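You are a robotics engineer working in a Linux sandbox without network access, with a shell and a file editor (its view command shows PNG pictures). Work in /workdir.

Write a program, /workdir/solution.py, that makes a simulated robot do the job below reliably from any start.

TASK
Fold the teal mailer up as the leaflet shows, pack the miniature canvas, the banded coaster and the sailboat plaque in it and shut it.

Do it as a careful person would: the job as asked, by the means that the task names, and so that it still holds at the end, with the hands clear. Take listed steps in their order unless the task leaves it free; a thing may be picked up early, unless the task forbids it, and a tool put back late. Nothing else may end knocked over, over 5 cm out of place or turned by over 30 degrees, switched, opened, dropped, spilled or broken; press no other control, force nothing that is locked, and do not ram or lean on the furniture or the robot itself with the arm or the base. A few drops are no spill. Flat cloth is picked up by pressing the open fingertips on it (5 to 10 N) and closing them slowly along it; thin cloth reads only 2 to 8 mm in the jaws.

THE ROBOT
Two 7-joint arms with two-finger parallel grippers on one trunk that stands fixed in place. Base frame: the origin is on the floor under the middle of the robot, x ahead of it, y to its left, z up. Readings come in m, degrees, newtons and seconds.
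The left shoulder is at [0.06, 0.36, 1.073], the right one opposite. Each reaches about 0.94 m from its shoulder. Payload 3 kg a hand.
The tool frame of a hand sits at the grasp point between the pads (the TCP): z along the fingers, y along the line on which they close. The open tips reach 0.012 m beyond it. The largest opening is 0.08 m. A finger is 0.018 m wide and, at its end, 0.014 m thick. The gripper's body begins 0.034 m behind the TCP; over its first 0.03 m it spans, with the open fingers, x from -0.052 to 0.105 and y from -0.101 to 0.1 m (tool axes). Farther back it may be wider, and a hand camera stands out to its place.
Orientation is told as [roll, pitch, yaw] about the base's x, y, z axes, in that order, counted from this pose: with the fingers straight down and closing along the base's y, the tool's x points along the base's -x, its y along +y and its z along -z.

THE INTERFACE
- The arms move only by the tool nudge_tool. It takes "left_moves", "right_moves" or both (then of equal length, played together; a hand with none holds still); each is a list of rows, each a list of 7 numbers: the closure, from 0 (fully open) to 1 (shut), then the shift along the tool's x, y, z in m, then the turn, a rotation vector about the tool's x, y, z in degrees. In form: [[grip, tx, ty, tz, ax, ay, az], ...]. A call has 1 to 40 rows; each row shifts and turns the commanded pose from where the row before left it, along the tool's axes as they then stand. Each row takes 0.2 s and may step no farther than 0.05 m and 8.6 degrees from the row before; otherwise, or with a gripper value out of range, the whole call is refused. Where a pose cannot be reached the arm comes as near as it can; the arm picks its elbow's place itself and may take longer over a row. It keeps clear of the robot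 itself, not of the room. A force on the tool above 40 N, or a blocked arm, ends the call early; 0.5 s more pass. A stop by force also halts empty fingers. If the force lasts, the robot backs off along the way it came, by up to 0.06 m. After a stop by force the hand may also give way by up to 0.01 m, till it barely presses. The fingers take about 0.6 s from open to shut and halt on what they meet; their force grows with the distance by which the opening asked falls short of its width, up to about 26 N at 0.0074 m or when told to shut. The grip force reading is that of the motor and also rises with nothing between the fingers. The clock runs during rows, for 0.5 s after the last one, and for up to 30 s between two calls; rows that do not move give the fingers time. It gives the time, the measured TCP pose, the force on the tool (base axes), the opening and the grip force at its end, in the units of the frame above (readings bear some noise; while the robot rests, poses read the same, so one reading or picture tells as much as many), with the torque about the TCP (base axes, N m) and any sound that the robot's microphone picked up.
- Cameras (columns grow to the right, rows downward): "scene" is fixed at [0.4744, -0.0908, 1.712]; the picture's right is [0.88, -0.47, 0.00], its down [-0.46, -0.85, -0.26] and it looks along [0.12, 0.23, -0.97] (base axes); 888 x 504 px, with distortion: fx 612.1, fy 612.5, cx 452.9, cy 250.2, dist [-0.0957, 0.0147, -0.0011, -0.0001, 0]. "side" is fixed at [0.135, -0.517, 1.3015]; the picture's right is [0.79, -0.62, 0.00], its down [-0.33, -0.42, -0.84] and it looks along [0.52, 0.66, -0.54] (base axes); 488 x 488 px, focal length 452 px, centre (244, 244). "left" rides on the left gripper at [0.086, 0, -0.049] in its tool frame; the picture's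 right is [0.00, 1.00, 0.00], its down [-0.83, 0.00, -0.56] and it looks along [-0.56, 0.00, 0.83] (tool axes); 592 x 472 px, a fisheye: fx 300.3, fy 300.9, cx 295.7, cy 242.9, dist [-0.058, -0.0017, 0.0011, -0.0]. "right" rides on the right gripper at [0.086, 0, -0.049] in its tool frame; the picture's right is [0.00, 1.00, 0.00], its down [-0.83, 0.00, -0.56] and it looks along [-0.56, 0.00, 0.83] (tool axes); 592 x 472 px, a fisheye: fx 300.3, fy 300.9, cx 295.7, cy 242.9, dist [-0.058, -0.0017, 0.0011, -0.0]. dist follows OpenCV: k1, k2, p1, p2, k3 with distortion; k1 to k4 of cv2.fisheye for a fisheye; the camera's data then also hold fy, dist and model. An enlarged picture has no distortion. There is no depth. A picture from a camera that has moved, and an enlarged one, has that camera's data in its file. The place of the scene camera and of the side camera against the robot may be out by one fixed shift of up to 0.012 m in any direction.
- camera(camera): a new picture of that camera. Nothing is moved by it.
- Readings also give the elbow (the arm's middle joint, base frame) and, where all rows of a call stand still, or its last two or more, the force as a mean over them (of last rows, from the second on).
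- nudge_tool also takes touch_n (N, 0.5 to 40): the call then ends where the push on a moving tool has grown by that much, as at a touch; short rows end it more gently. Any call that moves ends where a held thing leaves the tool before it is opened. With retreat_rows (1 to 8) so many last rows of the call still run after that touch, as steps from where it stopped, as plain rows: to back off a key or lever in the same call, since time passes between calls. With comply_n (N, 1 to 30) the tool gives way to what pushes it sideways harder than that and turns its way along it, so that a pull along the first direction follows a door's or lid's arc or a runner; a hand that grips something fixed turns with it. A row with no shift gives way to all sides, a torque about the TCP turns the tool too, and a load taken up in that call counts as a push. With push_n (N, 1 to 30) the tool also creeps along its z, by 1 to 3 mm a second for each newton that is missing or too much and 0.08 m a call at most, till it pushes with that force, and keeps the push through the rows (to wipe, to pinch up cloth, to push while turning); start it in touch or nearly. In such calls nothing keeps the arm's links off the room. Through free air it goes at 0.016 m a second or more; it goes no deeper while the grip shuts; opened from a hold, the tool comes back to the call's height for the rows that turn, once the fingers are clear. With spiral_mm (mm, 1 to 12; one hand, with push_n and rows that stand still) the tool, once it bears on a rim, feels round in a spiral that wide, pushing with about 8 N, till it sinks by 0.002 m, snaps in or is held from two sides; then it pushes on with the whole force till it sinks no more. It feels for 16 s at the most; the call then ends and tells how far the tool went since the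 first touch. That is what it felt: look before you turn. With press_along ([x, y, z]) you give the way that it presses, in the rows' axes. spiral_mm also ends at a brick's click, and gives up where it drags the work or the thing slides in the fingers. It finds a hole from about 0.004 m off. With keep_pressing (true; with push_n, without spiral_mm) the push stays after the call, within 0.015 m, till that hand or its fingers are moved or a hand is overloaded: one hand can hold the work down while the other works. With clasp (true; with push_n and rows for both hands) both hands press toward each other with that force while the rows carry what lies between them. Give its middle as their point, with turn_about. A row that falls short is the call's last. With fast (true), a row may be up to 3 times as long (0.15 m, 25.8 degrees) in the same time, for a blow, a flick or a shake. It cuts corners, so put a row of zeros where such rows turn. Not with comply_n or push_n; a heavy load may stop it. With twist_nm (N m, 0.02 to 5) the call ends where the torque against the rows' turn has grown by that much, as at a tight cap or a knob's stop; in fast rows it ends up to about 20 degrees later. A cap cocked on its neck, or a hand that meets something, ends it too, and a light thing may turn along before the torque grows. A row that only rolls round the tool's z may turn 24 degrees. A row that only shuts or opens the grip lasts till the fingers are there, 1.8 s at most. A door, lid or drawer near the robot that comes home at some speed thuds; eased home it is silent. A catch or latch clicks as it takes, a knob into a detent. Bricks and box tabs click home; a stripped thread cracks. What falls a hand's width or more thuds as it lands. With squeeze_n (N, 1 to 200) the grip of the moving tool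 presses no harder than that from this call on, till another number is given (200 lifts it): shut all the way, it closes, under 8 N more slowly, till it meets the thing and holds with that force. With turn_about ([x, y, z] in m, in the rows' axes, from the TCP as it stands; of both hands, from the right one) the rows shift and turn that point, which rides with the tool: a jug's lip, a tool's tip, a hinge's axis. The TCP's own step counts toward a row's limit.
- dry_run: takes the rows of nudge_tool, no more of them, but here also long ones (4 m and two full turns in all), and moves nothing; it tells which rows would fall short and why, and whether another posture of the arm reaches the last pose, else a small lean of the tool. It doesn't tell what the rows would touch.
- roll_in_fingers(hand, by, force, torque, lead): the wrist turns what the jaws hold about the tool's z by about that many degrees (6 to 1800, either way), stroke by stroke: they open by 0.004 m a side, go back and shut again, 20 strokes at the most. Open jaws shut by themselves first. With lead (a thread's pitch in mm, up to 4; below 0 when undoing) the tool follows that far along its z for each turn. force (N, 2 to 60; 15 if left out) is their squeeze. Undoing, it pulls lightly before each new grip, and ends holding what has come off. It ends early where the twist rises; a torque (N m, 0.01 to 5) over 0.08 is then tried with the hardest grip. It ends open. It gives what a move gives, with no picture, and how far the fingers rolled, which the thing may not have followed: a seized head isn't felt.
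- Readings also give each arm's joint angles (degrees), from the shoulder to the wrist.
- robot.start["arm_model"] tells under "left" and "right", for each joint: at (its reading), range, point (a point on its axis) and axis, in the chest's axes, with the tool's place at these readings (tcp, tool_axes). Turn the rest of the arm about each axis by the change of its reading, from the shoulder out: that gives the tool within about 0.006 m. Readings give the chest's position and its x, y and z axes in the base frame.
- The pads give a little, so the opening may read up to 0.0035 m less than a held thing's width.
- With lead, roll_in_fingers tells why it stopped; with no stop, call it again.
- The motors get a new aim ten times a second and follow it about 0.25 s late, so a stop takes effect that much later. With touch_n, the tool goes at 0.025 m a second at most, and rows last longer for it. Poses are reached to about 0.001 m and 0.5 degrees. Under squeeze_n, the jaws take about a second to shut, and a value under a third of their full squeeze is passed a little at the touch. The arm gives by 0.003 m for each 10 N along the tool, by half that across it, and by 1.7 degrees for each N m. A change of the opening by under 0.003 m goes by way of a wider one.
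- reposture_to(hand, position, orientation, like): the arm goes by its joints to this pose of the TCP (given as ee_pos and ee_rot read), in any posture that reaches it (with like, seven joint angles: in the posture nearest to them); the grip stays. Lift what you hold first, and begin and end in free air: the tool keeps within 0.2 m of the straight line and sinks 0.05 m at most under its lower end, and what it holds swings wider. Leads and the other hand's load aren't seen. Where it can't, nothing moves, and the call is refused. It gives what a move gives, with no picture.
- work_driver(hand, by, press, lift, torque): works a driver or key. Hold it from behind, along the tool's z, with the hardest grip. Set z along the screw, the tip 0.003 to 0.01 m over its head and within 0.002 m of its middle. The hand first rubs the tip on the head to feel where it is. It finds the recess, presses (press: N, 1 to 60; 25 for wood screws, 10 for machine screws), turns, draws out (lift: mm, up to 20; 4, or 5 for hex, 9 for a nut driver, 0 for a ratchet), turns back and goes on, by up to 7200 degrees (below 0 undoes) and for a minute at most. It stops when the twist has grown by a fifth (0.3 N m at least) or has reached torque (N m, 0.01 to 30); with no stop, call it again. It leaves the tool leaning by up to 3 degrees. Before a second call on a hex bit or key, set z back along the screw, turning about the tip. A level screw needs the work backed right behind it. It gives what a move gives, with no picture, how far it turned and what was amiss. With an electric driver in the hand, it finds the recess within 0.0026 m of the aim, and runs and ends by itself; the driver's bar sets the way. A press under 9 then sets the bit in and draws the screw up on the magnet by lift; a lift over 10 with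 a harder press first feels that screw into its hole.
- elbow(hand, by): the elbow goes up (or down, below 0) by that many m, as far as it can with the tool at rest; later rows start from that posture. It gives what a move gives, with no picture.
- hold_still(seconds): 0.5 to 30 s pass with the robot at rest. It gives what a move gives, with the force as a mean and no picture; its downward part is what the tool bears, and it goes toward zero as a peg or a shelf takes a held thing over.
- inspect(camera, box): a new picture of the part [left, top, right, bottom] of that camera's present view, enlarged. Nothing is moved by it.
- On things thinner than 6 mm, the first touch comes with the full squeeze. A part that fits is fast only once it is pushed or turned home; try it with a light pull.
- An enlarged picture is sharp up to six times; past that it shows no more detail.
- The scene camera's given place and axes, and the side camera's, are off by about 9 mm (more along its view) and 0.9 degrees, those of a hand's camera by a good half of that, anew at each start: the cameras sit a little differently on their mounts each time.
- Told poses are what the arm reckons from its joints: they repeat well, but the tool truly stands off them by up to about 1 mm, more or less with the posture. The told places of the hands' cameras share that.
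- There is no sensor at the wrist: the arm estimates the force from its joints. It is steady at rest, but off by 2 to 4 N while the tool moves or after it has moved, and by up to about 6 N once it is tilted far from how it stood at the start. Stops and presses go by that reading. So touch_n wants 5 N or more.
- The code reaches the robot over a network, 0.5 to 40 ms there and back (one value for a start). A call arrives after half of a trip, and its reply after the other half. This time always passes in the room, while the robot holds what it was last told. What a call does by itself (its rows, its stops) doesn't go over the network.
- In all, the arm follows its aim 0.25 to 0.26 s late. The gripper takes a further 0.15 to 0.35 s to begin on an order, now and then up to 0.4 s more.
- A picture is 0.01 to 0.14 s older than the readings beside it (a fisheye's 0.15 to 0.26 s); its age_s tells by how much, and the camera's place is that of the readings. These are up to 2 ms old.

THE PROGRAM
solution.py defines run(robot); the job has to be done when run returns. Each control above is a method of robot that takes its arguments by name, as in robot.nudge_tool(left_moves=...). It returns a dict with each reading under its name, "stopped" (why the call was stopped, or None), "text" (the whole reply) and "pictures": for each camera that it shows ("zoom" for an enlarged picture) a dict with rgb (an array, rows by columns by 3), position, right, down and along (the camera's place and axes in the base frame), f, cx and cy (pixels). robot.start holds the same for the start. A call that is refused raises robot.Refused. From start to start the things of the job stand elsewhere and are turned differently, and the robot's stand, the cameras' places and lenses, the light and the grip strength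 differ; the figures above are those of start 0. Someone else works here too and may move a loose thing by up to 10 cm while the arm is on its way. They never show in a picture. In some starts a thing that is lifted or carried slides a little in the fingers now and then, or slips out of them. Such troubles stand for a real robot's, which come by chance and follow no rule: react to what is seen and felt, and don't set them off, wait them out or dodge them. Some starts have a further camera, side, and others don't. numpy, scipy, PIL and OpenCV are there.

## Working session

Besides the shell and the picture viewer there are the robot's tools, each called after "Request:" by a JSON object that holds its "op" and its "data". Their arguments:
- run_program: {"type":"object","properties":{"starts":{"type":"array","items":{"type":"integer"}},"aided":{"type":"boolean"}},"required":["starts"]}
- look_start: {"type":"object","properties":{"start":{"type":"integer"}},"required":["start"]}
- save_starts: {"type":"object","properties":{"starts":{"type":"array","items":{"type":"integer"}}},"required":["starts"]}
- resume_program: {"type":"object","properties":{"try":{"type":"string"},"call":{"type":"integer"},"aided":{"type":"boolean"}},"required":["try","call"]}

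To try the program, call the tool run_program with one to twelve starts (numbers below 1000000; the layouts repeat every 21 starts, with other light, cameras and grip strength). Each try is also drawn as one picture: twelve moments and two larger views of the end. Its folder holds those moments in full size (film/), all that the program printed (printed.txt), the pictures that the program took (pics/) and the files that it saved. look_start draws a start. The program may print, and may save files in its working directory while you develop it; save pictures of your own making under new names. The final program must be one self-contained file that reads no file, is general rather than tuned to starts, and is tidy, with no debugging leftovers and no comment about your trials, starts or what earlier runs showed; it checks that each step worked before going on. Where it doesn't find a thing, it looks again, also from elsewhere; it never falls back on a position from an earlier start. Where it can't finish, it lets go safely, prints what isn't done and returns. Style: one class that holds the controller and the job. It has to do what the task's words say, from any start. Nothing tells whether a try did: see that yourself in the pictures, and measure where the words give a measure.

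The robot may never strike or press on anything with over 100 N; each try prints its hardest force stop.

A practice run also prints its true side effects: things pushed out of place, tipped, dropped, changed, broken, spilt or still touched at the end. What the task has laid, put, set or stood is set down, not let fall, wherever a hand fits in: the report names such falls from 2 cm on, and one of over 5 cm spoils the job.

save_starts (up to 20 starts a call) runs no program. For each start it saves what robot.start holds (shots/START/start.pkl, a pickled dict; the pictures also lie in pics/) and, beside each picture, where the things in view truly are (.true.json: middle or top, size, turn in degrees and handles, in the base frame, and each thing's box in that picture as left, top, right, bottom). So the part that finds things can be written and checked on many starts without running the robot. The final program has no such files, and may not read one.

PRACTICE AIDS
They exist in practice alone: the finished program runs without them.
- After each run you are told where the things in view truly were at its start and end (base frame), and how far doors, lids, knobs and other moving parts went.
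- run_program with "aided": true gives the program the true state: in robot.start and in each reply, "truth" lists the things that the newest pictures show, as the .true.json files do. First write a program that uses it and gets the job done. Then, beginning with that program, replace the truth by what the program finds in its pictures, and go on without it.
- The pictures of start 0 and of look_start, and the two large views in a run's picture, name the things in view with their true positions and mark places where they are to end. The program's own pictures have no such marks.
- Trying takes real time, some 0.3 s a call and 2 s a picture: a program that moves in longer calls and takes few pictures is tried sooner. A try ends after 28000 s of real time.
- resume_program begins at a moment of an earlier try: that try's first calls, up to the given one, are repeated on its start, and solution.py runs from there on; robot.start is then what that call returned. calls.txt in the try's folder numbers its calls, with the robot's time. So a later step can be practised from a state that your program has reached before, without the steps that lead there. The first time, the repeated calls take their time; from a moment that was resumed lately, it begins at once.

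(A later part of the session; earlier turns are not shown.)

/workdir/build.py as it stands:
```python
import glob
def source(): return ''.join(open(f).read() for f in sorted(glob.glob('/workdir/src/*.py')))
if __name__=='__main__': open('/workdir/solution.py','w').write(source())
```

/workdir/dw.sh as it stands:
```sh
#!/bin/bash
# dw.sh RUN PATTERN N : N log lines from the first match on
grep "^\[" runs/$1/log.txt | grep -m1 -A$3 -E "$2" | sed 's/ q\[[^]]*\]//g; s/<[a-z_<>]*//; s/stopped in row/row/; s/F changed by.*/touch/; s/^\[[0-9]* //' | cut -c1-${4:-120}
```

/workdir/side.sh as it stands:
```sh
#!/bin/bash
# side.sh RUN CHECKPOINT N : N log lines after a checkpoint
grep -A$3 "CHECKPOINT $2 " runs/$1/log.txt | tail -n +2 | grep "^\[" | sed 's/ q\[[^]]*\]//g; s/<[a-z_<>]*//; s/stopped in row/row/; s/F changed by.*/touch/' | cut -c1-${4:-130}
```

```bash
cd /workdir; cat src/a_head.py src/b_motion.py; cat dev.py
```

```text
"""Folds the teal mailer, packs the three things in it and shuts it.

Lengths are in mm and angles in degrees. The mailer's frame stands on the table under the middle of
its floor: x points to the lid, y to the left, z up. A hand's pose is
[x, y, z, yaw, lean along x, lean along y, gap between the pads], in the base frame.
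k is +1 for the left side (or hand) and -1 for the right one.
"""
import contextlib
import itertools
import re

import cv2
import numpy as np
from scipy import ndimage
from scipy.spatial.transform import Rotation

TABLE = 740.0   # height of the table top
TIP = 12.4      # from the TCP to the fingertips
CARD = 3.0      # thickness of the card
ROW = 0.2       # seconds that a row of nudge_tool takes
REACH = 760     # from a shoulder to a hand that points down, seen from above
CELL = 2.5      # of the table's maps, which begin at MAP_CORNER
MAP_CORNER, MAP_CELLS = (150, -550), (360, 480)
HAND = {1: 'left', -1: 'right'}
SHOULDER = {1: (60, 360), -1: (60, -360)}
THINGS = {'coaster': (54, 54, 16), 'plaque': (64, 30, 18), 'canvas': (76, 52, 17)}   # in the order of packing
GRIP_TURN = {'coaster': 0, 'plaque': 90, 'canvas': 0}   # from a thing's yaw to the hand's
SPOTS = {'coaster': (7, -36), 'plaque': (-24, -30), 'canvas': (4, 37)}   # where they are set down in the tray
WOOD, TEAL = (190, 165, 130), (20, 75, 85)
OVERHANG = 28   # of the front wall over the table's edge, to get a finger under it
STROKE = 180    # longest slide under the fingertips, which creep on the card
DOWN = np.diag([-1.0, 1.0, -1.0])


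def vec(*values):
    return np.array(values, float)


def unit(angle):
    return vec(np.cos(np.radians(angle)), np.sin(np.radians(angle)))


def wrap(angle, period=360):
    return (angle + period / 2) % period - period / 2


def turn(rotation_vector):
    return Rotation.from_rotvec(rotation_vector, degrees=True).as_matrix()


def spin(angle):
    return turn([0, 0, angle])


def mirrored(half):
    """An outline from its left half."""
    return half + [(x, -y) for x, y in half[::-1]]


def blank_panels():
    """name: (parent, point on its crease, axis of the crease, outline on the flat blank)."""
    panels = {
        'floor': (None, (0, 0), (1, 0), mirrored([(-56.5, 93.3), (56.6, 93.3)])),
        'front': ('floor', (-56.5, 0), (0, 1),
                  mirrored([(-104.5, 0.1), (-107.4, 7.1), (-114.5, 10), (-114.5, 90), (-56.5, 90)])),
        'back': ('floor', (56.6, 0), (0, -1), mirrored([(56.6, 90), (114.6, 90)])),
        'lid': ('back', (114.6, 0), (0, -1), mirrored([(114.6, 82), (224, 82)])),
        'tuck': ('lid', (224, 0), (0, -1), mirrored([(224, 78), (254, 78), (270, 72), (276, 56)])),
    }
    for k in HAND:
        sided = {
            'outer': ('floor', 93.3, [(-58.5, 93.3), (58.5, 93.3), (58.5, 151.3), (-58.5, 151.3)]),
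            'rim': (('outer', k), 151.3, [(-56, 151.3), (56, 151.3), (56, 158.1), (-56, 158.1)]),
            'inner': (('rim', k), 158.1, [(-54, 158.1), (54, 158.1), (51, 214.6), (-51, 214.6)]),
            'front ear': ('front', 90, [(-60, 90), (-113, 90), (-111, 117), (-98, 142.5), (-60, 142.5)]),
            'back ear': ('back', 90, [(60, 90), (113, 90), (111, 117), (98, 142.5), (60, 142.5)]),
            'wing': ('lid', 82, [(117, 82), (121, 98), (137, 115), (165, 131), (200, 131), (218, 82)]),
        }
        for name, (parent, crease, outline) in sided.items():
            panels[name, k] = (parent, (0, crease * k), (k, 0), [(x, y * k) for x, y in outline])
    return panels


def outline_points(outline, step=5):
    """Points along an outline, anticlockwise, at the middle of the card's thickness."""
    corners = np.array(outline, float)
    if cv2.contourArea(corners.astype(np.float32), True) < 0:
        corners = corners[::-1]
    points = np.vstack([np.linspace(a, b, int(np.linalg.norm(b - a) / step) + 1, endpoint=False)
                        for a, b in zip(corners, np.roll(corners, -1, 0))])
    return np.c_[points, np.full(len(points), CARD / 2)]


def details(image, step):
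    """Brightness and two colour differences of a picture with step mm to the pixel, less their broad shading."""
    image = image.astype(np.float32) @ np.float32([[1, 1, 1], [1, -1, 0], [0, 1, -1]]).T
    margin = round(24 / step)
    return cv2.split((image - cv2.GaussianBlur(image, (0, 0), 12 / step))[margin:-margin, margin:-margin])


def painted(name, step, ground):
    """The top face of a thing on a ground of this colour, at step mm to the pixel, with x along the rows."""
    white, yellow = (215, 215, 230), (215, 180, 70)
    length, width = {'coaster': (96, 96), 'plaque': (120, 87), 'canvas': (135, 111)}[name]
    image = np.full((width * 4, length * 4, 3), ground, np.uint8)

    def pixels(points):
        return np.round((np.array(points) + (length / 2, width / 2)) * 4 - 0.5).astype(np.int32)

    def shape(colour, *corners):
        cv2.fillPoly(image, [pixels(corners)], colour)

    def disc(colour, centre, radius):
        shape(colour, *[centre + radius * unit(angle) for angle in range(0, 360, 10)])

    if name == 'coaster':
        blue = (55, 55, 180)
        for colour, radius in ((blue, 27), (white, 22.5), (blue, 17), (yellow, 12.5), (blue, 6.5)):
            disc(colour, (0, 0), radius)
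    elif name == 'plaque':
        shape((175, 45, 55), (-32, -15), (32, -15), (32, 15), (-32, 15))
        shape(white, (0, 13), (0, -3.5), (-12, -3.5))
        shape(yellow, (1, 10.5), (1, -3.5), (11, -3.5))
        shape(white, (-13.5, -5), (13.5, -5), (9, -11), (-9, -11))
    else:
        for y in range(26):
            shape((222 - y // 10, 212 - 1.6 * y, 167 - 2.6 * y), (-38, y - 2), (38, y - 2), (38, 26), (-38, 26))
        shape((55, 80, 180), (-38, -26), (38, -26), (38, -2), (-38, -2))
        shape((65, 65, 90), (-38, -5), (0, -5), (0, 0), (-38, 0))
        disc((205, 70, 55), (15.5, 10.5), 9.3)
    size = round(length / step), round(width / step)
    return cv2.GaussianBlur(cv2.resize(image.astype(np.float32), size, interpolation=cv2.INTER_AREA), (0, 0), 0.7)


PANELS = blank_panels()
OUTLINES = {name: outline_points(panel[3]) for name, panel in PANELS.items()}
# What the mailer covers of the table: as a flat blank, with front and back wall up, and as a tray with its lid upright.
FLAT = outline_points(mirrored([(-114.5, 110), (-98, 143), (-58, 143), (-52, 217), (52, 217), (58, 143), (98, 143),
                                (200, 131), (224, 80), (260, 78), (276, 56)]), 12)
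WALLED = outline_points(mirrored([(-60, 143), (-52, 217), (52, 217), (60, 143)]), 12)
TRAY = outline_points(mirrored([(-60, 96), (50, 96), (55, 131), (75, 131)]), 12)
BODY = outline_points(mirrored([(-105, 15), (-20, 25), (-20, 100), (20, 100), (20, 25), (52, 20)]), 20)   # of a hand




class Blocked(RuntimeError):
    """A move ended before its goal."""
class MailerJob:
    """The controller (motion, sight, planning) and the job. A step that fails raises RuntimeError."""

    def __init__(self, robot):
        self.robot = robot
        self.now = robot.start
        self.gap = {k: 80.0 for k in HAND}
        self.mounts = {name: np.zeros(6) for name in ('left', 'right', 'scene')}
        self.state = {'x': 0.0, 'y': 0.0, 'yaw': 0.0}   # the mailer's place, and each crease's angle
        self.things = {}                                # name: [x, y, yaw] on the table
        self.edges = []                                 # the table's edges: (inward normal, offset)
        self.room = None                                # map of the distance to the nearest fixed obstacle
        self.brink = self.pinned = self.bench = None    # the mailer's places, see plan_places
        self.lead = -1                                  # the hand that works the front wall

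    # ------------------------------------------------------------------ poses

    @staticmethod
    def axes(pose):
        return turn([-pose[5], pose[4], 0]) @ spin(pose[3]) @ DOWN

    @staticmethod
    def posed(position, axes, yaw_near, gap):
        """The pose with these tool axes, its yaw unwrapped to near yaw_near."""
        up = -axes[:, 2]
        level = np.hypot(*up[:2])
        lean = up[:2] / max(level, 1e-9) * np.degrees(np.arctan2(level, up[2]))
        upright = turn([-lean[1], lean[0], 0]).T @ axes @ DOWN
        yaw = np.degrees(np.arctan2(upright[1, 0], upright[0, 0]))
        return vec(*position, yaw_near + wrap(yaw - yaw_near), *lean, gap)

    @staticmethod
    def raised(pose, height):
        return pose + vec(0, 0, height, 0, 0, 0, 0)

    @staticmethod
    def opened(pose, gap):
        return vec(*pose[:6], gap)

    @staticmethod
    def bearing(k, place):
        return np.degrees(np.arctan2(place[1] - SHOULDER[k][1], place[0] - SHOULDER[k][0]))

    @staticmethod
    def unfolded(k, pose):
        """The pose moved ahead as far as the arm needs in order not to fold up."""
        nearest = SHOULDER[k][0] + np.sqrt(max(385**2 - (pose[1] - SHOULDER[k][1])**2, 0))
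        return vec(max(pose[0], nearest, 360), *pose[1:])

    def reading(self, k, name):
        return np.array(self.now[f'{HAND[k]}_{name}'])

    def where(self, k):
        position = self.reading(k, 'ee_pos') * 1000
        axes = Rotation.from_euler('xyz', self.reading(k, 'ee_rot'), degrees=True).as_matrix() @ DOWN
        return self.posed(position, axes, self.bearing(k, position) + k * self.reading(k, 'joint angles')[6], self.gap[k])

    def world(self, point):
        return vec(self.state['x'], self.state['y'], TABLE) + spin(self.state['yaw']) @ vec(*point)

    def local(self, point):
        return spin(-self.state['yaw']) @ (vec(*point) - vec(self.state['x'], self.state['y'], TABLE))

    def over(self, place, height, yaw, lean=(0, 0), gap=80, point=(0, 0, TIP)):
        """The pose that puts this point of the tool at a height over a place on the table."""
        pose = vec(0, 0, 0, yaw, *lean, gap)
        pose[:3] = vec(*place[:2], TABLE + height) - self.axes(pose) @ point
        return pose

    def pose(self, at, yaw, lean=(0, 0), gap=0, point=(0, 0, TIP)):
        """The pose that puts this point of the tool at a point of the mailer's frame."""
        heading = self.state['yaw']
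        return self.over(self.world(at), at[2], yaw + heading, spin(heading)[:2, :2] @ lean, gap, point)

    def turned(self, pose, about, by):
        """The pose carried round a point of the mailer's frame by a rotation vector of that frame."""
        rotation, centre = turn(spin(self.state['yaw']) @ by), self.world(about)
        return self.posed(centre + rotation @ (pose[:3] - centre), rotation @ self.axes(pose), pose[3], pose[6])

    # ------------------------------------------------------------------ motion

    def rows(self, ways, speed, rate):
        """nudge_tool rows through the hands' waypoints, and the number of the waypoint that each heads for."""
        rows, heading = {k: [] for k in ways}, []
        last = {k: self.where(k) for k in ways}
        for i in range(max(map(len, ways.values()))):
            goal = {k: way[min(i, len(way) - 1)] for k, way in ways.items()}
            seconds = max(max(np.linalg.norm((goal[k] - last[k])[:3]) / speed,
                              np.linalg.norm((goal[k] - last[k])[3:6]) / rate) for k in ways)
            count = max(1, int(seconds / ROW + 0.999))
            for k in ways:
                poses = np.linspace(last[k], goal[k], count + 1)
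                for a, b in zip(poses, poses[1:]):
                    axes = self.axes(a)
                    row = (np.clip(1 - goal[k][6] / 80, 0, 1), *(axes.T @ (b - a)[:3] / 1000),
                           *Rotation.from_matrix(axes.T @ self.axes(b)).as_rotvec(degrees=True))
                    rows[k].append([float(value) for value in row])
            heading += [i] * count
            last = goal
        return rows, heading

    def move(self, ways, speed=180, rate=40, carrying=False, **options):
        """Moves hands, {k: pose or list of poses}, in step with each other. Returns whether a touch stopped them."""
        ways = {k: list(way) if np.ndim(way) == 2 else [way] for k, way in ways.items()}
        rows, heading = self.rows(ways, speed, rate)
        for first in range(0, len(heading), 40):
            self.now = self.robot.nudge_tool(**{f'{HAND[k]}_moves': rows[k][first:first + 40] for k in ways}, **options)
            stop = self.now['stopped'] or ''
            row = re.search(r'row (\d+)', self.now['text']) if stop else None
            reached = heading[min(first + (int(row[1]) if row else 40), len(heading)) - 1]
            for k, way in ways.items():
                self.gap[k] = way[min(reached, len(way) - 1)][6]
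            if 'left the tool' in stop and not carrying:
                rest = {k: way[min(reached, len(way) - 1):] for k, way in ways.items()}
                return self.move(rest, speed, rate, **options)
            if 'as much as was asked' in stop:
                return True
            if stop:
                raise Blocked(stop)
        if 'out of reach' in self.now['text'] and any(np.linalg.norm((self.where(k) - ways[k][-1])[:3]) > 8 for k in ways):
            raise Blocked('a pose was out of reach')
        return False

    def stay(self, k, seconds, gap=None, **options):
        pose = self.opened(self.where(k), self.gap[k] if gap is None else gap)
        self.move({k: [pose] * round(seconds / ROW)}, **options)

    def wait(self, seconds):
        self.now = self.robot.hold_still(seconds=seconds)

    def downward(self, k):
        return [float(value) for value in self.axes(self.where(k)).T @ vec(0, 0, -1)]

    def press(self, k, pose, force):
        """Sets the fingertips down at pose and leaves them pressing."""
        self.move({k: self.raised(pose, 5)}, 60)
        self.move({k: self.raised(pose, -5)}, 5, touch_n=6)
        self.stay(k, 1.2, push_n=force, keep_pressing=True, press_along=self.downward(k))

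    def lift(self, k, height):
        pose = self.where(k)
        with contextlib.suppress(Blocked):
            self.move({k: self.raised(pose, 8)}, 40)
        self.move({k: self.raised(pose, height)})

    def travel(self, k, goal, height=110):
        """Goes to goal by way of this height of the fingertips."""
        ends = [self.raised(pose, max(TABLE + TIP + height - pose[2], 0)) for pose in (self.where(k), goal)]
        self.move({k: ends + [goal]}, 220)

    def twisted(self, k, limit):
        return abs(self.reading(k, 'joint angles')[2]) > limit

    def untwist(self, k):
        """Brings the elbow back to the top, which keeps the arm off its joints' ends and off the other arm."""
        if self.twisted(k, 40):
            self.now = self.robot.elbow(hand=HAND[k], by=0.3)
        if self.twisted(k, 90):
            here = self.where(k)
            self.rest(k)
            self.travel(k, here, 250)

    def rest(self, *hands):
        """Takes hands up and aside, out of the scene camera's view."""
        for k in hands:
            goal = self.over((610, 460 * k), 280, -45 * k, (0, 10 * k))
            if np.linalg.norm((goal - self.where(k))[:6]) > 10:
                self.move({k: [self.raised(self.where(k), max(TABLE + 265 - self.where(k)[2], 0)), goal]}, 220)
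            if self.twisted(k, 30):
                self.now = self.robot.reposture_to(hand=HAND[k], position=self.reading(k, 'ee_pos').tolist(),
                                                   orientation=self.reading(k, 'ee_rot').tolist(),
                                                   like=[0, 6, -10, 118, 10, 60, -62])

    def holds_card(self, k):
        return 1.2 < self.reading(k, 'opening') * 1000 < 6

    def pinch(self, k, way):
        """Follows way with open fingers and shuts them at its end. Returns whether they hold card."""
        self.move({k: way})
        self.move({k: self.opened(way[-1], 0)})
        return self.holds_card(k)

"""dev harness: logs, truth comparison, checkpoints"""
import pickle,time,traceback,sys
sys.path.insert(0,'/workdir')
import build
exec(compile(build.source(),'/workdir/all.py','exec'))
np.set_printoptions(precision=1,suppress=True,linewidth=200)
from lib import SHORT
CODE={'front':'F','back':'B','lid':'lid','tuck':'tuck'}
class Proxy:
    def __init__(s,r): s.r=r; s.n=0; s.th={}; s.fresh=set(); s.start=r.start; s.Refused=r.Refused; s.note(r.start)
    def note(s,r):
        for t in r.get('truth',[]): s.th[t['name']]=t; s.fresh.add(t['name'])
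        return r
    def __getattr__(s,name):
        def call(**kw): s.n+=1; return s.note(getattr(s.r,name)(**kw))
        return call
class Dev(MailerJob):
    looks=0
    def log(s,*a): print(f"[{s.now['t']:.0f} #{s.robot.n}]",*a,file=open('log.txt','a'))
    def truth(s):
        th=s.robot.th; out={}
        if 'teal mailer' in s.robot.fresh:
            m=th['teal mailer']; out=dict(x=m['centre'][0]*1000,y=m['centre'][1]*1000,yaw=wrap(m['yaw']+90))
        for k,v in SHORT.items():
            if 'teal mailer '+k in s.robot.fresh: out[KEY[v]]=th['teal mailer '+k]['now']
        return out
    def move(s,ways,*a,**kw):
        f=sys._getframe(1); names=[]
        while f and len(names)<2:
            if f.f_code.co_name not in ('move','<dictcomp>'): names.append(f.f_code.co_name)
            f=f.f_back
        try: return super().move(ways,*a,**kw)
        finally:
            o=''
            for k in ways:
                p=s.where(k); o+=f" |{HAND[k][0].upper()} {s.local(p[:3]+s.axes(p)@vec(0,0,TIP)).round().astype(int)} F{(spin(-s.state['yaw'])@s.reading(k,'wrist_force')).round().astype(int)} op{s.reading(k,'opening')*1000:.1f} q{s.reading(k,'joint angles').round().astype(int)}"
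            ex=[l.replace('the force on the tool','F').replace(', approached as far as the arm can','')[:130 if 'reach' in l else 60] for l in s.now['text'].split('\n') if not l.startswith(('t:','left_','right_','chest','stops so far','left joints','right joints'))]
            s.log('  '+'<'.join(names),' '.join(o.split()),*ex)
            if s.trace:
                s.robot.fresh=set(); keep=s.now
                for c in s.trace.split(): s.robot.camera(camera=c)
                tr=s.truth(); s.log('     TRUE',*[f"{NAME.get(n,n)}={v:.0f}" for n,v in tr.items() if NAME.get(n,n) in s.show.split()],*[f"{n[-6:]}{(spin(-tr['yaw'])@(vec(*s.robot.th[n]['centre'])*1000-vec(tr['x'],tr['y'],740))).round().astype(int)}" for n in s.robot.fresh if n[-6:] in('plaque','canvas','oaster') and 'x' in tr])
    trace=''; show='x y yaw B lid tuck wL wR'
    def snap(s,*c):
        s.robot.fresh=set(); s.last=super().snap(*c); return s.last
    cheat=False
    def measure(s,cameras,expected=None,drift=6):
        prior=dict(s.state); t=time.time(); ok=super().measure(cameras,expected,drift); tr=s.truth(); st=s.state
        f=sys._getframe(1); who=f.f_back.f_code.co_name if f.f_code.co_name=='look' else f.f_code.co_name
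        raw=[{k:v for k,v in p.items() if k not in ('smooth','teal','contrast','valid','clear')} for p in s.last]
        pickle.dump(dict(pictures=raw,prior=prior,expected=expected,drift=drift,fit=st,truth=tr,mounts=s.mounts,who=who),open(f'look{s.robot.n:04d}.pkl','wb'))
        s.log('FIT',who,ok,' '.join(f"{NAME.get(n,n)}={st[n]:.0f}"+(f"({wrap(st[n]-tr[n]):+.0f})" if n in tr and abs(wrap(st[n]-tr[n]))>1.5 else '') for n in st if n in ('x','y','yaw') or n in (expected or {}) or abs(st[n]-prior[n])>2.5 or n in tr and abs(st[n]-tr[n])>2.5))
        if s.cheat and tr: s.state={**prior,**st,**{n:v for n,v in tr.items() if n in st or n in (expected or {})}}; return True
        return ok
    def find_thing(s,name,*a,**kw):
        p=super().find_thing(name,*a,**kw); tr=[v for k,v in s.robot.th.items() if k.endswith(name)]
        s.log('THING',name,round(s.score,2),p,wrap(p-vec(tr[0]['centre'][0]*1000,tr[0]['centre'][1]*1000,tr[0]['yaw'])) if tr and p is not None else ''); return p
    def see_blank(s,k):
        super().see_blank(k); tr=s.truth(); s.log('BLANK',s.place(),[round(tr.get(n,0)) for n in ('x','y','yaw')])
    def plan_places(s):
        super().plan_places(); s.log('PLAN',s.place(),s.brink,s.pinned,s.bench)
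    def save(s,name):
        d={k:v for k,v in s.__dict__.items() if k not in ('robot','now','last')}; pickle.dump(d,open(f'ck_{name}.pkl','wb')); s.log('CHECKPOINT',name,s.robot.n,{NAME.get(k,k):round(v) for k,v in s.truth().items()})
KEY={'F':'front','B':'back','lid':'lid','tuck':'tuck'}
for k,c in ((1,'L'),(-1,'R')): KEY.update({c+'o':('outer',k),c+'t':('rim',k),c+'i':('inner',k),'e'+c+'F':('front ear',k),'e'+c+'B':('back ear',k),'w'+c:('wing',k)})
NAME={v:k for k,v in KEY.items()}
def runner(steps=None,ck=None):
    def run(robot):
        s=Dev(Proxy(robot))
        if ck:
            import glob
            found=[(abs(int(m[1])-robot.start['t']),f[:-7]+'ck_'+m[3]+'.pkl',int(m[2])) for pat in ck.split() for f in glob.glob(f'/workdir/runs/{pat}*/log.txt') for m in re.finditer(r'\[(\d+) #(\d+)\] CHECKPOINT (\w+)',open(f).read())]
            dt,path,s.robot.n=min(found); print('resumed',path[14:],round(dt,1)); s.__dict__.update(pickle.load(open(path,'rb')))
        table=dict(zip(ALL,s.steps().values()))
        def logged(step):
            def f():
                try: return step()
                except Exception: s.log('EXC',traceback.format_exc()); raise
            return f
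        try:
            for st in steps or ALL:
                if st in table: s.attempt(logged(table[st][0]),table[st][1]); s.save(st)
                else: eval('s.'+st)
            if st=='shut': s.withdraw()
            print('OK',round(s.now['t']))
        except Exception as e:
            s.log(traceback.format_exc()); print('FAILED',st,round(s.now['t']),repr(e)[:200])
    return run
ALL=['lay_out','raise_front','raise_back','crease_front','fold_ears','fold_sidem1','fold_side1','pack_all','shut']
```

```bash
cd /workdir; for r in 114_start50 114_start35; do echo == $r; grep -n "CHECKPOINT\|EXC" runs/$r/log.txt | cut -c1-150; done; ./dw.sh 114_start50 "hold_back_wall" 34 190; echo; ./dw.sh 114_start35 "hold_back_wall" 34 190
```

```text
== 114_start50
30:[62 #46] CHECKPOINT lay_out 46 {'x': 469, 'y': 168, 'yaw': 1, 'F': 0, 'B': 0, 'Lo': 0, 'Lt': 0, 'Li': 0, 'eLF': 0, 'eLB': 0, 'lid': 0, 'wL': 0}
45:[94 #65] CHECKPOINT raise_front 65 {'x': 478, 'y': 168, 'yaw': 4, 'F': 79, 'B': 0, 'Lo': 0, 'Lt': 0, 'Li': 0, 'eLF': -1, 'eLB': 0, 'eRB': 0, 'lid':
64:[140 #86] CHECKPOINT raise_back 86 {'x': 559, 'y': 111, 'yaw': 0, 'F': 91, 'B': 65, 'Ro': 1, 'Rt': 0, 'Ri': 0, 'eLF': -1, 'eRF': -1, 'eRB': 0, 'lid
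78:[164 #102] CHECKPOINT crease_front 102 {'x': 561, 'y': 111, 'yaw': 0, 'Lo': 0, 'Lt': 0, 'Li': 0, 'Ro': 0, 'Rt': 0, 'Ri': 0, 'eLF': -5, 'eLB': 0, 'e
123:[259 #168] CHECKPOINT fold_ears 168 {'x': 561, 'y': 112, 'yaw': 1, 'Lo': 0, 'Lt': 0, 'Li': 0, 'Rt': 0, 'Ri': 0, 'eLF': 76, 'eLB': 75, 'eRF': 76, '
159:[324 #208] EXC Traceback (most recent call last):
184:[363 #227] EXC Traceback (most recent call last):
213:[403 #246] EXC Traceback (most recent call last):
== 114_start35
49:[129 #70] CHECKPOINT lay_out 70 {'x': 365, 'y': 125, 'yaw': -1, 'F': 0, 'B': 0, 'Ro': 0, 'Rt': 0, 'Ri': 0, 'eRF': 0, 'eRB': 0, 'lid': 0, 'wR': 0}
64:[158 #89] CHECKPOINT raise_front 89 {'x': 370, 'y': 125, 'yaw': 0, 'F': 80, 'B': 0, 'Lo': 0, 'Lt': 0, 'Li': 0, 'eLF': -1, 'eLB': 0, 'eRB': 0, 'lid'
83:[206 #110] CHECKPOINT raise_back 110 {'x': 548, 'y': 81, 'yaw': 0, 'F': 91, 'B': 66, 'Ro': 1, 'Rt': 0, 'Ri': 0, 'eLF': -1, 'eRF': -1, 'eRB': 0, 'li
97:[234 #127] CHECKPOINT crease_front 127 {'x': 550, 'y': 81, 'yaw': 0, 'Lo': 0, 'Lt': 0, 'Li': 0, 'Ro': 0, 'Rt': 0, 'Ri': 0, 'eLF': -1, 'eRF': -1, 'e
142:[333 #196] CHECKPOINT fold_ears 196 {'x': 550, 'y': 81, 'yaw': 1, 'Lt': 0, 'Li': 0, 'Ro': 0, 'Rt': 0, 'Ri': 0, 'eLF': 76, 'eLB': 74, 'eRF': 76, 'e
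189:[422 #251] CHECKPOINT fold_sidem1 251 {'x': 551, 'y': 79, 'yaw': 2, 'Lt': 0, 'Li': 0, 'Ro': 90, 'Rt': 83, 'Ri': 96, 'eLF': 76, 'eLB': 64, 'eRF': 8
225:[491 #293] CHECKPOINT fold_side1 293 {'x': 550, 'y': 76, 'yaw': 2, 'Lo': 90, 'Lt': 89, 'Li': 90, 'Ro': 90, 'Rt': 80, 'Ri': 100, 'eLF': 90, 'eRF': 
298:[605 #382] CHECKPOINT pack_all 382 {'x': 521, 'y': 133, 'yaw': 1, 'F': 89, 'B': 84, 'Lt': 89, 'Li': 90, 'Ro': 90, 'Rt': 79, 'Ri': 100, 'lid': -2, 
349:[693 #453] CHECKPOINT shut 453 {'x': 500, 'y': 72, 'yaw': -1, 'Lo': 90, 'Lt': 89, 'Li': 90, 'Ro': 90, 'Rt': 79, 'Ri': 100, 'eLF': 90, 'eLB': 90, '
#193]   hold_back_wall |L [ 42 101 69] F[ 0 -1 2] op0.0
#194]   hold_back_wall |L [ 42 101 65] F[0 1 2] op0.0 row 4 (left hand): touch
#195]   hold_back_wall |L [ 18 102 61] F[ 1 -1 6] op0.0
#196]   double_wall |R [ 0 -80 46] F[-4 2 3] op30.4
#197]   stay |R [ 0 -81 46] F[-4 0 5] op28.0
#198]   double_wall |R [ 0 -81 46] F[-4 -4 6] op27.6
#199]   stay |R [ 0 -82 46] F[-3 -3 6] op27.6
#200]   double_wall |R [ 0 -81 46] F[-3 -4 8] op27.6
#201]   stay |R [ 0 -81 46] F[-3 -4 8] op27.6
#202]   double_wall |R [ 0 -81 46] F[-4 -5 11] op27.6
#203]   stay |R [ 0 -81 46] F[-3 -4 12] op27.6
#204]   double_wall |R [ 0 -81 46] F[-1 -5 14] op27.6
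#205]   stay |R [ 0 -81 46] F[-1 -5 14] op27.6
#206]   double_wall |R [ 0 -81 46] F[-1 -3 17] op27.6
#207]   stay |R [ 0 -81 46] F[ 0 -3 17] op27.6
#208]   double_wall |R [ 0 -81 46] F[-1 -4 19] op27.6
#208] EXC Traceback (most recent call last):
#209]   stay |L [ 18 102 61] F[-1 1 11] op19.6
#210]   lift |L [ 16 101 64] F[-1 -1 0] op20.0
#211]   lift |L [ 19 103 169] F[-1 0 0] op20.0
#212]   stay |R [ 1 -81 47] F[-1 0 -1] op47.6
#213]   lift |R [ -2 -82 43] F[ 0 -1 1] op47.6
#214]   lift |R [ 0 -82 166] F[-1 0 -2] op47.6
#215]   rest |L [ 51 346 280] F[ 0 0 -1] op79.6
#216]   rest |R [ 43 -571 281] F[-2 1 1] op79.6
#217]   look |L [-29 181 219] F[0 0 2] op79.6 |R [ -30 -182 220] F[-3 0 0] op79.6
#221] FIT attempt True Ro=52 Rt=27(-2) Ri=67 x=556 y=114 yaw=3 F=83 B=69 eRB=90(+16) eRF=90(+8) eLB=73(+14)
#222]   pinch |L [-61 54 36] F[-1 -1 0] op49.6
#223]   pinch |L [-60 55 36] F[-1 -1 1] op2.8
#224]   take_wall |L [-56 55 36] F[ 0 -1 4] op2.8
#225]   roll_over |R [ 1 -227 56] F[-3 1 1] op39.6
#226]   roll_over |R [ 4 -79 72] F[-7 -8 25] op39.2
#227]   roll_over |R [ 6 -71 70] F[ 0 -1 8] op39.6 row 5 (right hand): F passed its limit at 46 N (t
#227] EXC Traceback (most recent call last):
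#228]   stay |L [-58 58 36] F[ 0 -1 -1] op22.8

#221]   hold_back_wall |L [ 42 102 69] F[ 1 2 -1] op0.0
#222]   hold_back_wall |L [ 43 102 65] F[1 1 0] op0.0 row 5 (left hand): touch
#223]   hold_back_wall |L [ 17 102 50] F[0 2 1] op0.0
#224]   double_wall |R [ 0 -80 46] F[-1 5 1] op28.9
#225]   stay |R [ 0 -80 46] F[-1 1 1] op23.6
#226]   double_wall |R [ 0 -81 46] F[4 7 5] op23.6
#227]   stay |R [ 0 -82 46] F[0 3 6] op21.3
#228]   double_wall |R [ 0 -82 46] F[ 2 10 9] op21.3
#229]   stay |R [ 0 -83 46] F[-1 8 9] op20.1
#230]   double_wall |R [ 1 -83 46] F[ 2 10 12] op19.8
#231]   stay |R [ 1 -84 45] F[ 2 8 10] op17.5
#232]   double_wall |R [ 0 -85 44] F[ 4 8 11] op16.0
#233]   stay |R [ 0 -87 43] F[ 3 8 10] op12.2
#234]   double_wall |R [ -1 -89 41] F[2 6 6] op9.5
#235]   stay |R [ -1 -89 42] F[0 4 1] op20.1
#236]   double_wall |R [ 0 -93 22] F[-1 3 3] op20.1
#237]   stay |R [ 0 -95 21] F[ 1 -2 2] op8.7
#238]   lift |L [ 17 102 51] F[ 1 1 -1] op0.0
#239]   lift |L [ 18 103 107] F[ 0 -1 -1] op0.0
#240]   stay |R [ 0 -94 21] F[ 1 0 -1] op9.1
#241]   stay |R [ 1 -93 18] F[-5 -3 21] op9.1
#242]   stay |R [ 2 -93 16] F[-5 -5 24] op9.5 heard: click, click
#243]   latch |R [ 2 -92 16] F[-4 -1 19] op29.6
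#244]   lift |R [ 1 -94 16] F[2 1 4] op29.6
#245]   lift |R [ 1 -92 85] F[-1 1 0] op29.6
#246]   look |L [-30 179 190] F[0 1 0] op79.4 |R [ -30 -180 190] F[ 1 1 -1] op80.2
#251] FIT fold_side True Ro=87(-2) Rt=60(-23) Ri=104(+8) x=550 y=79 yaw=2 B=89 lid=-1 eLB=71(+7)
#251] CHECKPOINT fold_sidem1 251 {'x': 551, 'y': 79, 'yaw': 2, 'Lt': 0, 'Li': 0, 'Ro': 90, 'Rt': 83, 'Ri': 96, 'eLF': 76, 'eLB': 64, 'eRF': 89, 'wL': 0, 'wR': 0, 'tuck': 0}
#252]   pinch |R [-60 -54 36] F[0 0 2] op50.2
#253]   pinch |R [-60 -55 36] F[-1 2 2] op2.7
#254]   take_wall |R [-56 -56 36] F[1 2 2] op3.0
#255]   raise_side |L [ -1 208 112] F[-1 1 0] op69.5 |R [-57 -65 45] F[-1 2 4] op2.7
#256]   raise_side |L [ 0 171 53] F[ 0 1 -2] op69.5
#257]   pinch |L [ 1 179 90] F[ 1 0 -5] op69.5
#258]   pinch |L [ 0 177 91] F[-2 0 -3] op2.7
```

```bash
cd /workdir; ls runs/114_start50 runs/114_start50/film | head -70 | tr '\n' ' '; ./side.sh 114_start50 fold_ears 28 170; grep -n "NAME\|SHORT" lib.py | head -3
```

```text
runs/114_start50: calls.txt ck_crease_front.pkl ck_fold_ears.pkl ck_lay_out.pkl ck_raise_back.pkl ck_raise_front.pkl film film.png log.txt look0055.pkl look0065.pkl look0086.pkl look0102.pkl look0110.pkl look0118.pkl look0128.pkl look0135.pkl look0143.pkl look0151.pkl look0161.pkl look0168.pkl look0184.pkl look0192.pkl look0221.pkl look0240.pkl pics printed.txt solution.py  runs/114_start50/film: 00_0s.png 01_21s.png 02_53s.png 03_74s.png 04_105s.png 05_131s.png 06_173s.png 07_207s.png 08_255s.png 09_300s.png 10_383s.png 11_403s.png [262 #169]   pinch |L [-61 55 35] F[-1 -1 1] op50.0
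[263 #170]   pinch |L [-61 55 35] F[ 0 -1 1] op2.8
[264 #171]   take_wall |L [-56 55 35] F[ 0 -2 -1] op2.8
[267 #172]   raise_side |R [ 0 -208 113] F[-5 2 1] op69.6 |L [-56 66 46] F[ 1 -1 3] op2.8
[269 #173]   raise_side |R [ 1 -171 52] F[-4 1 0] op69.6
[270 #174]   pinch |R [ -1 -177 91] F[-6 2 1] op69.6
[271 #175]   pinch |R [ 1 -179 91] F[-6 -2 3] op2.4
[274 #176]   raise_side |R [ 0 -93 105] F[-2 -1 6] op2.4 |L [-57 55 36] F[0 4 1] op2.8
[279 #178]   raise_side |R [ 1 -152 86] F[-6 -8 11] op2.4
[280 #179]   raise_side |R [ -2 -146 80] F[-4 0 2] op40.0
[282 #180]   raise_side |R [ 0 -181 118] F[-3 2 1] op50.4
[285 #181]   look |R [ -30 -180 189] F[-1 1 0] op80.0
[286 #184] FIT fold_side True Ro=45 Rt=6(+2) x=561 y=111 yaw=0 eRF=80(-6)
[290 #185]   roll_over |R [ 1 -235 44] F[-3 1 0] op40.0
[294 #186]   roll_over |R [ 3 -77 61] F[-5 -4 3] op40.0
[296 #187]   roll_over |R [ 0 -74 46] F[-1 -2 5] op40.0
[298 #188]   let_go_wall |L [-62 127 115] F[-2 -2 0] op39.6
[299 #189]   look |L [-30 180 190] F[-1 0 1] op79.6
[300 #192] FIT fold_side True Ro=85(-5) Rt=59(+22) Ri=74(-7) x=560 y=112 yaw=0 F=87 B=64 eRB=90(-4)
[304 #193]   hold_back_wall |L [ 42 101 69] F[ 0 -1 2] op0.0
[305 #194]   hold_back_wall |L [ 42 101 65] F[0 1 2] op0.0 row 4 (left hand): touch
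[309 #195]   hold_back_wall |L [ 18 102 61] F[ 1 -1 6] op0.0
[310 #196]   double_wall |R [ 0 -80 46] F[-4 2 3] op30.4
[312 #197]   stay |R [ 0 -81 46] F[-4 0 5] op28.0
[312 #198]   double_wall |R [ 0 -81 46] F[-4 -4 6] op27.6
[314 #199]   stay |R [ 0 -82 46] F[-3 -3 6] op27.6
[315 #200]   double_wall |R [ 0 -81 46] F[-3 -4 8] op27.6
[316 #201]   stay |R [ 0 -81 46] F[-3 -4 8] op27.6
25:SHORT={'front wall':'F','back wall':'B','left outer wall':'Lo','left wall top':'Lt','left inner wall':'Li','right outer wall':'Ro','right wall top':'Rt','right inner wall':'Ri','left front ear':'eLF','left back ear':'eLB','right front ear':'eRF','right back ear':'eRB','lid':'lid','left lid wing':'wL','right lid wing':'wR','tuck flap':'tuck'}
83:        for k,v in SHORT.items():
```

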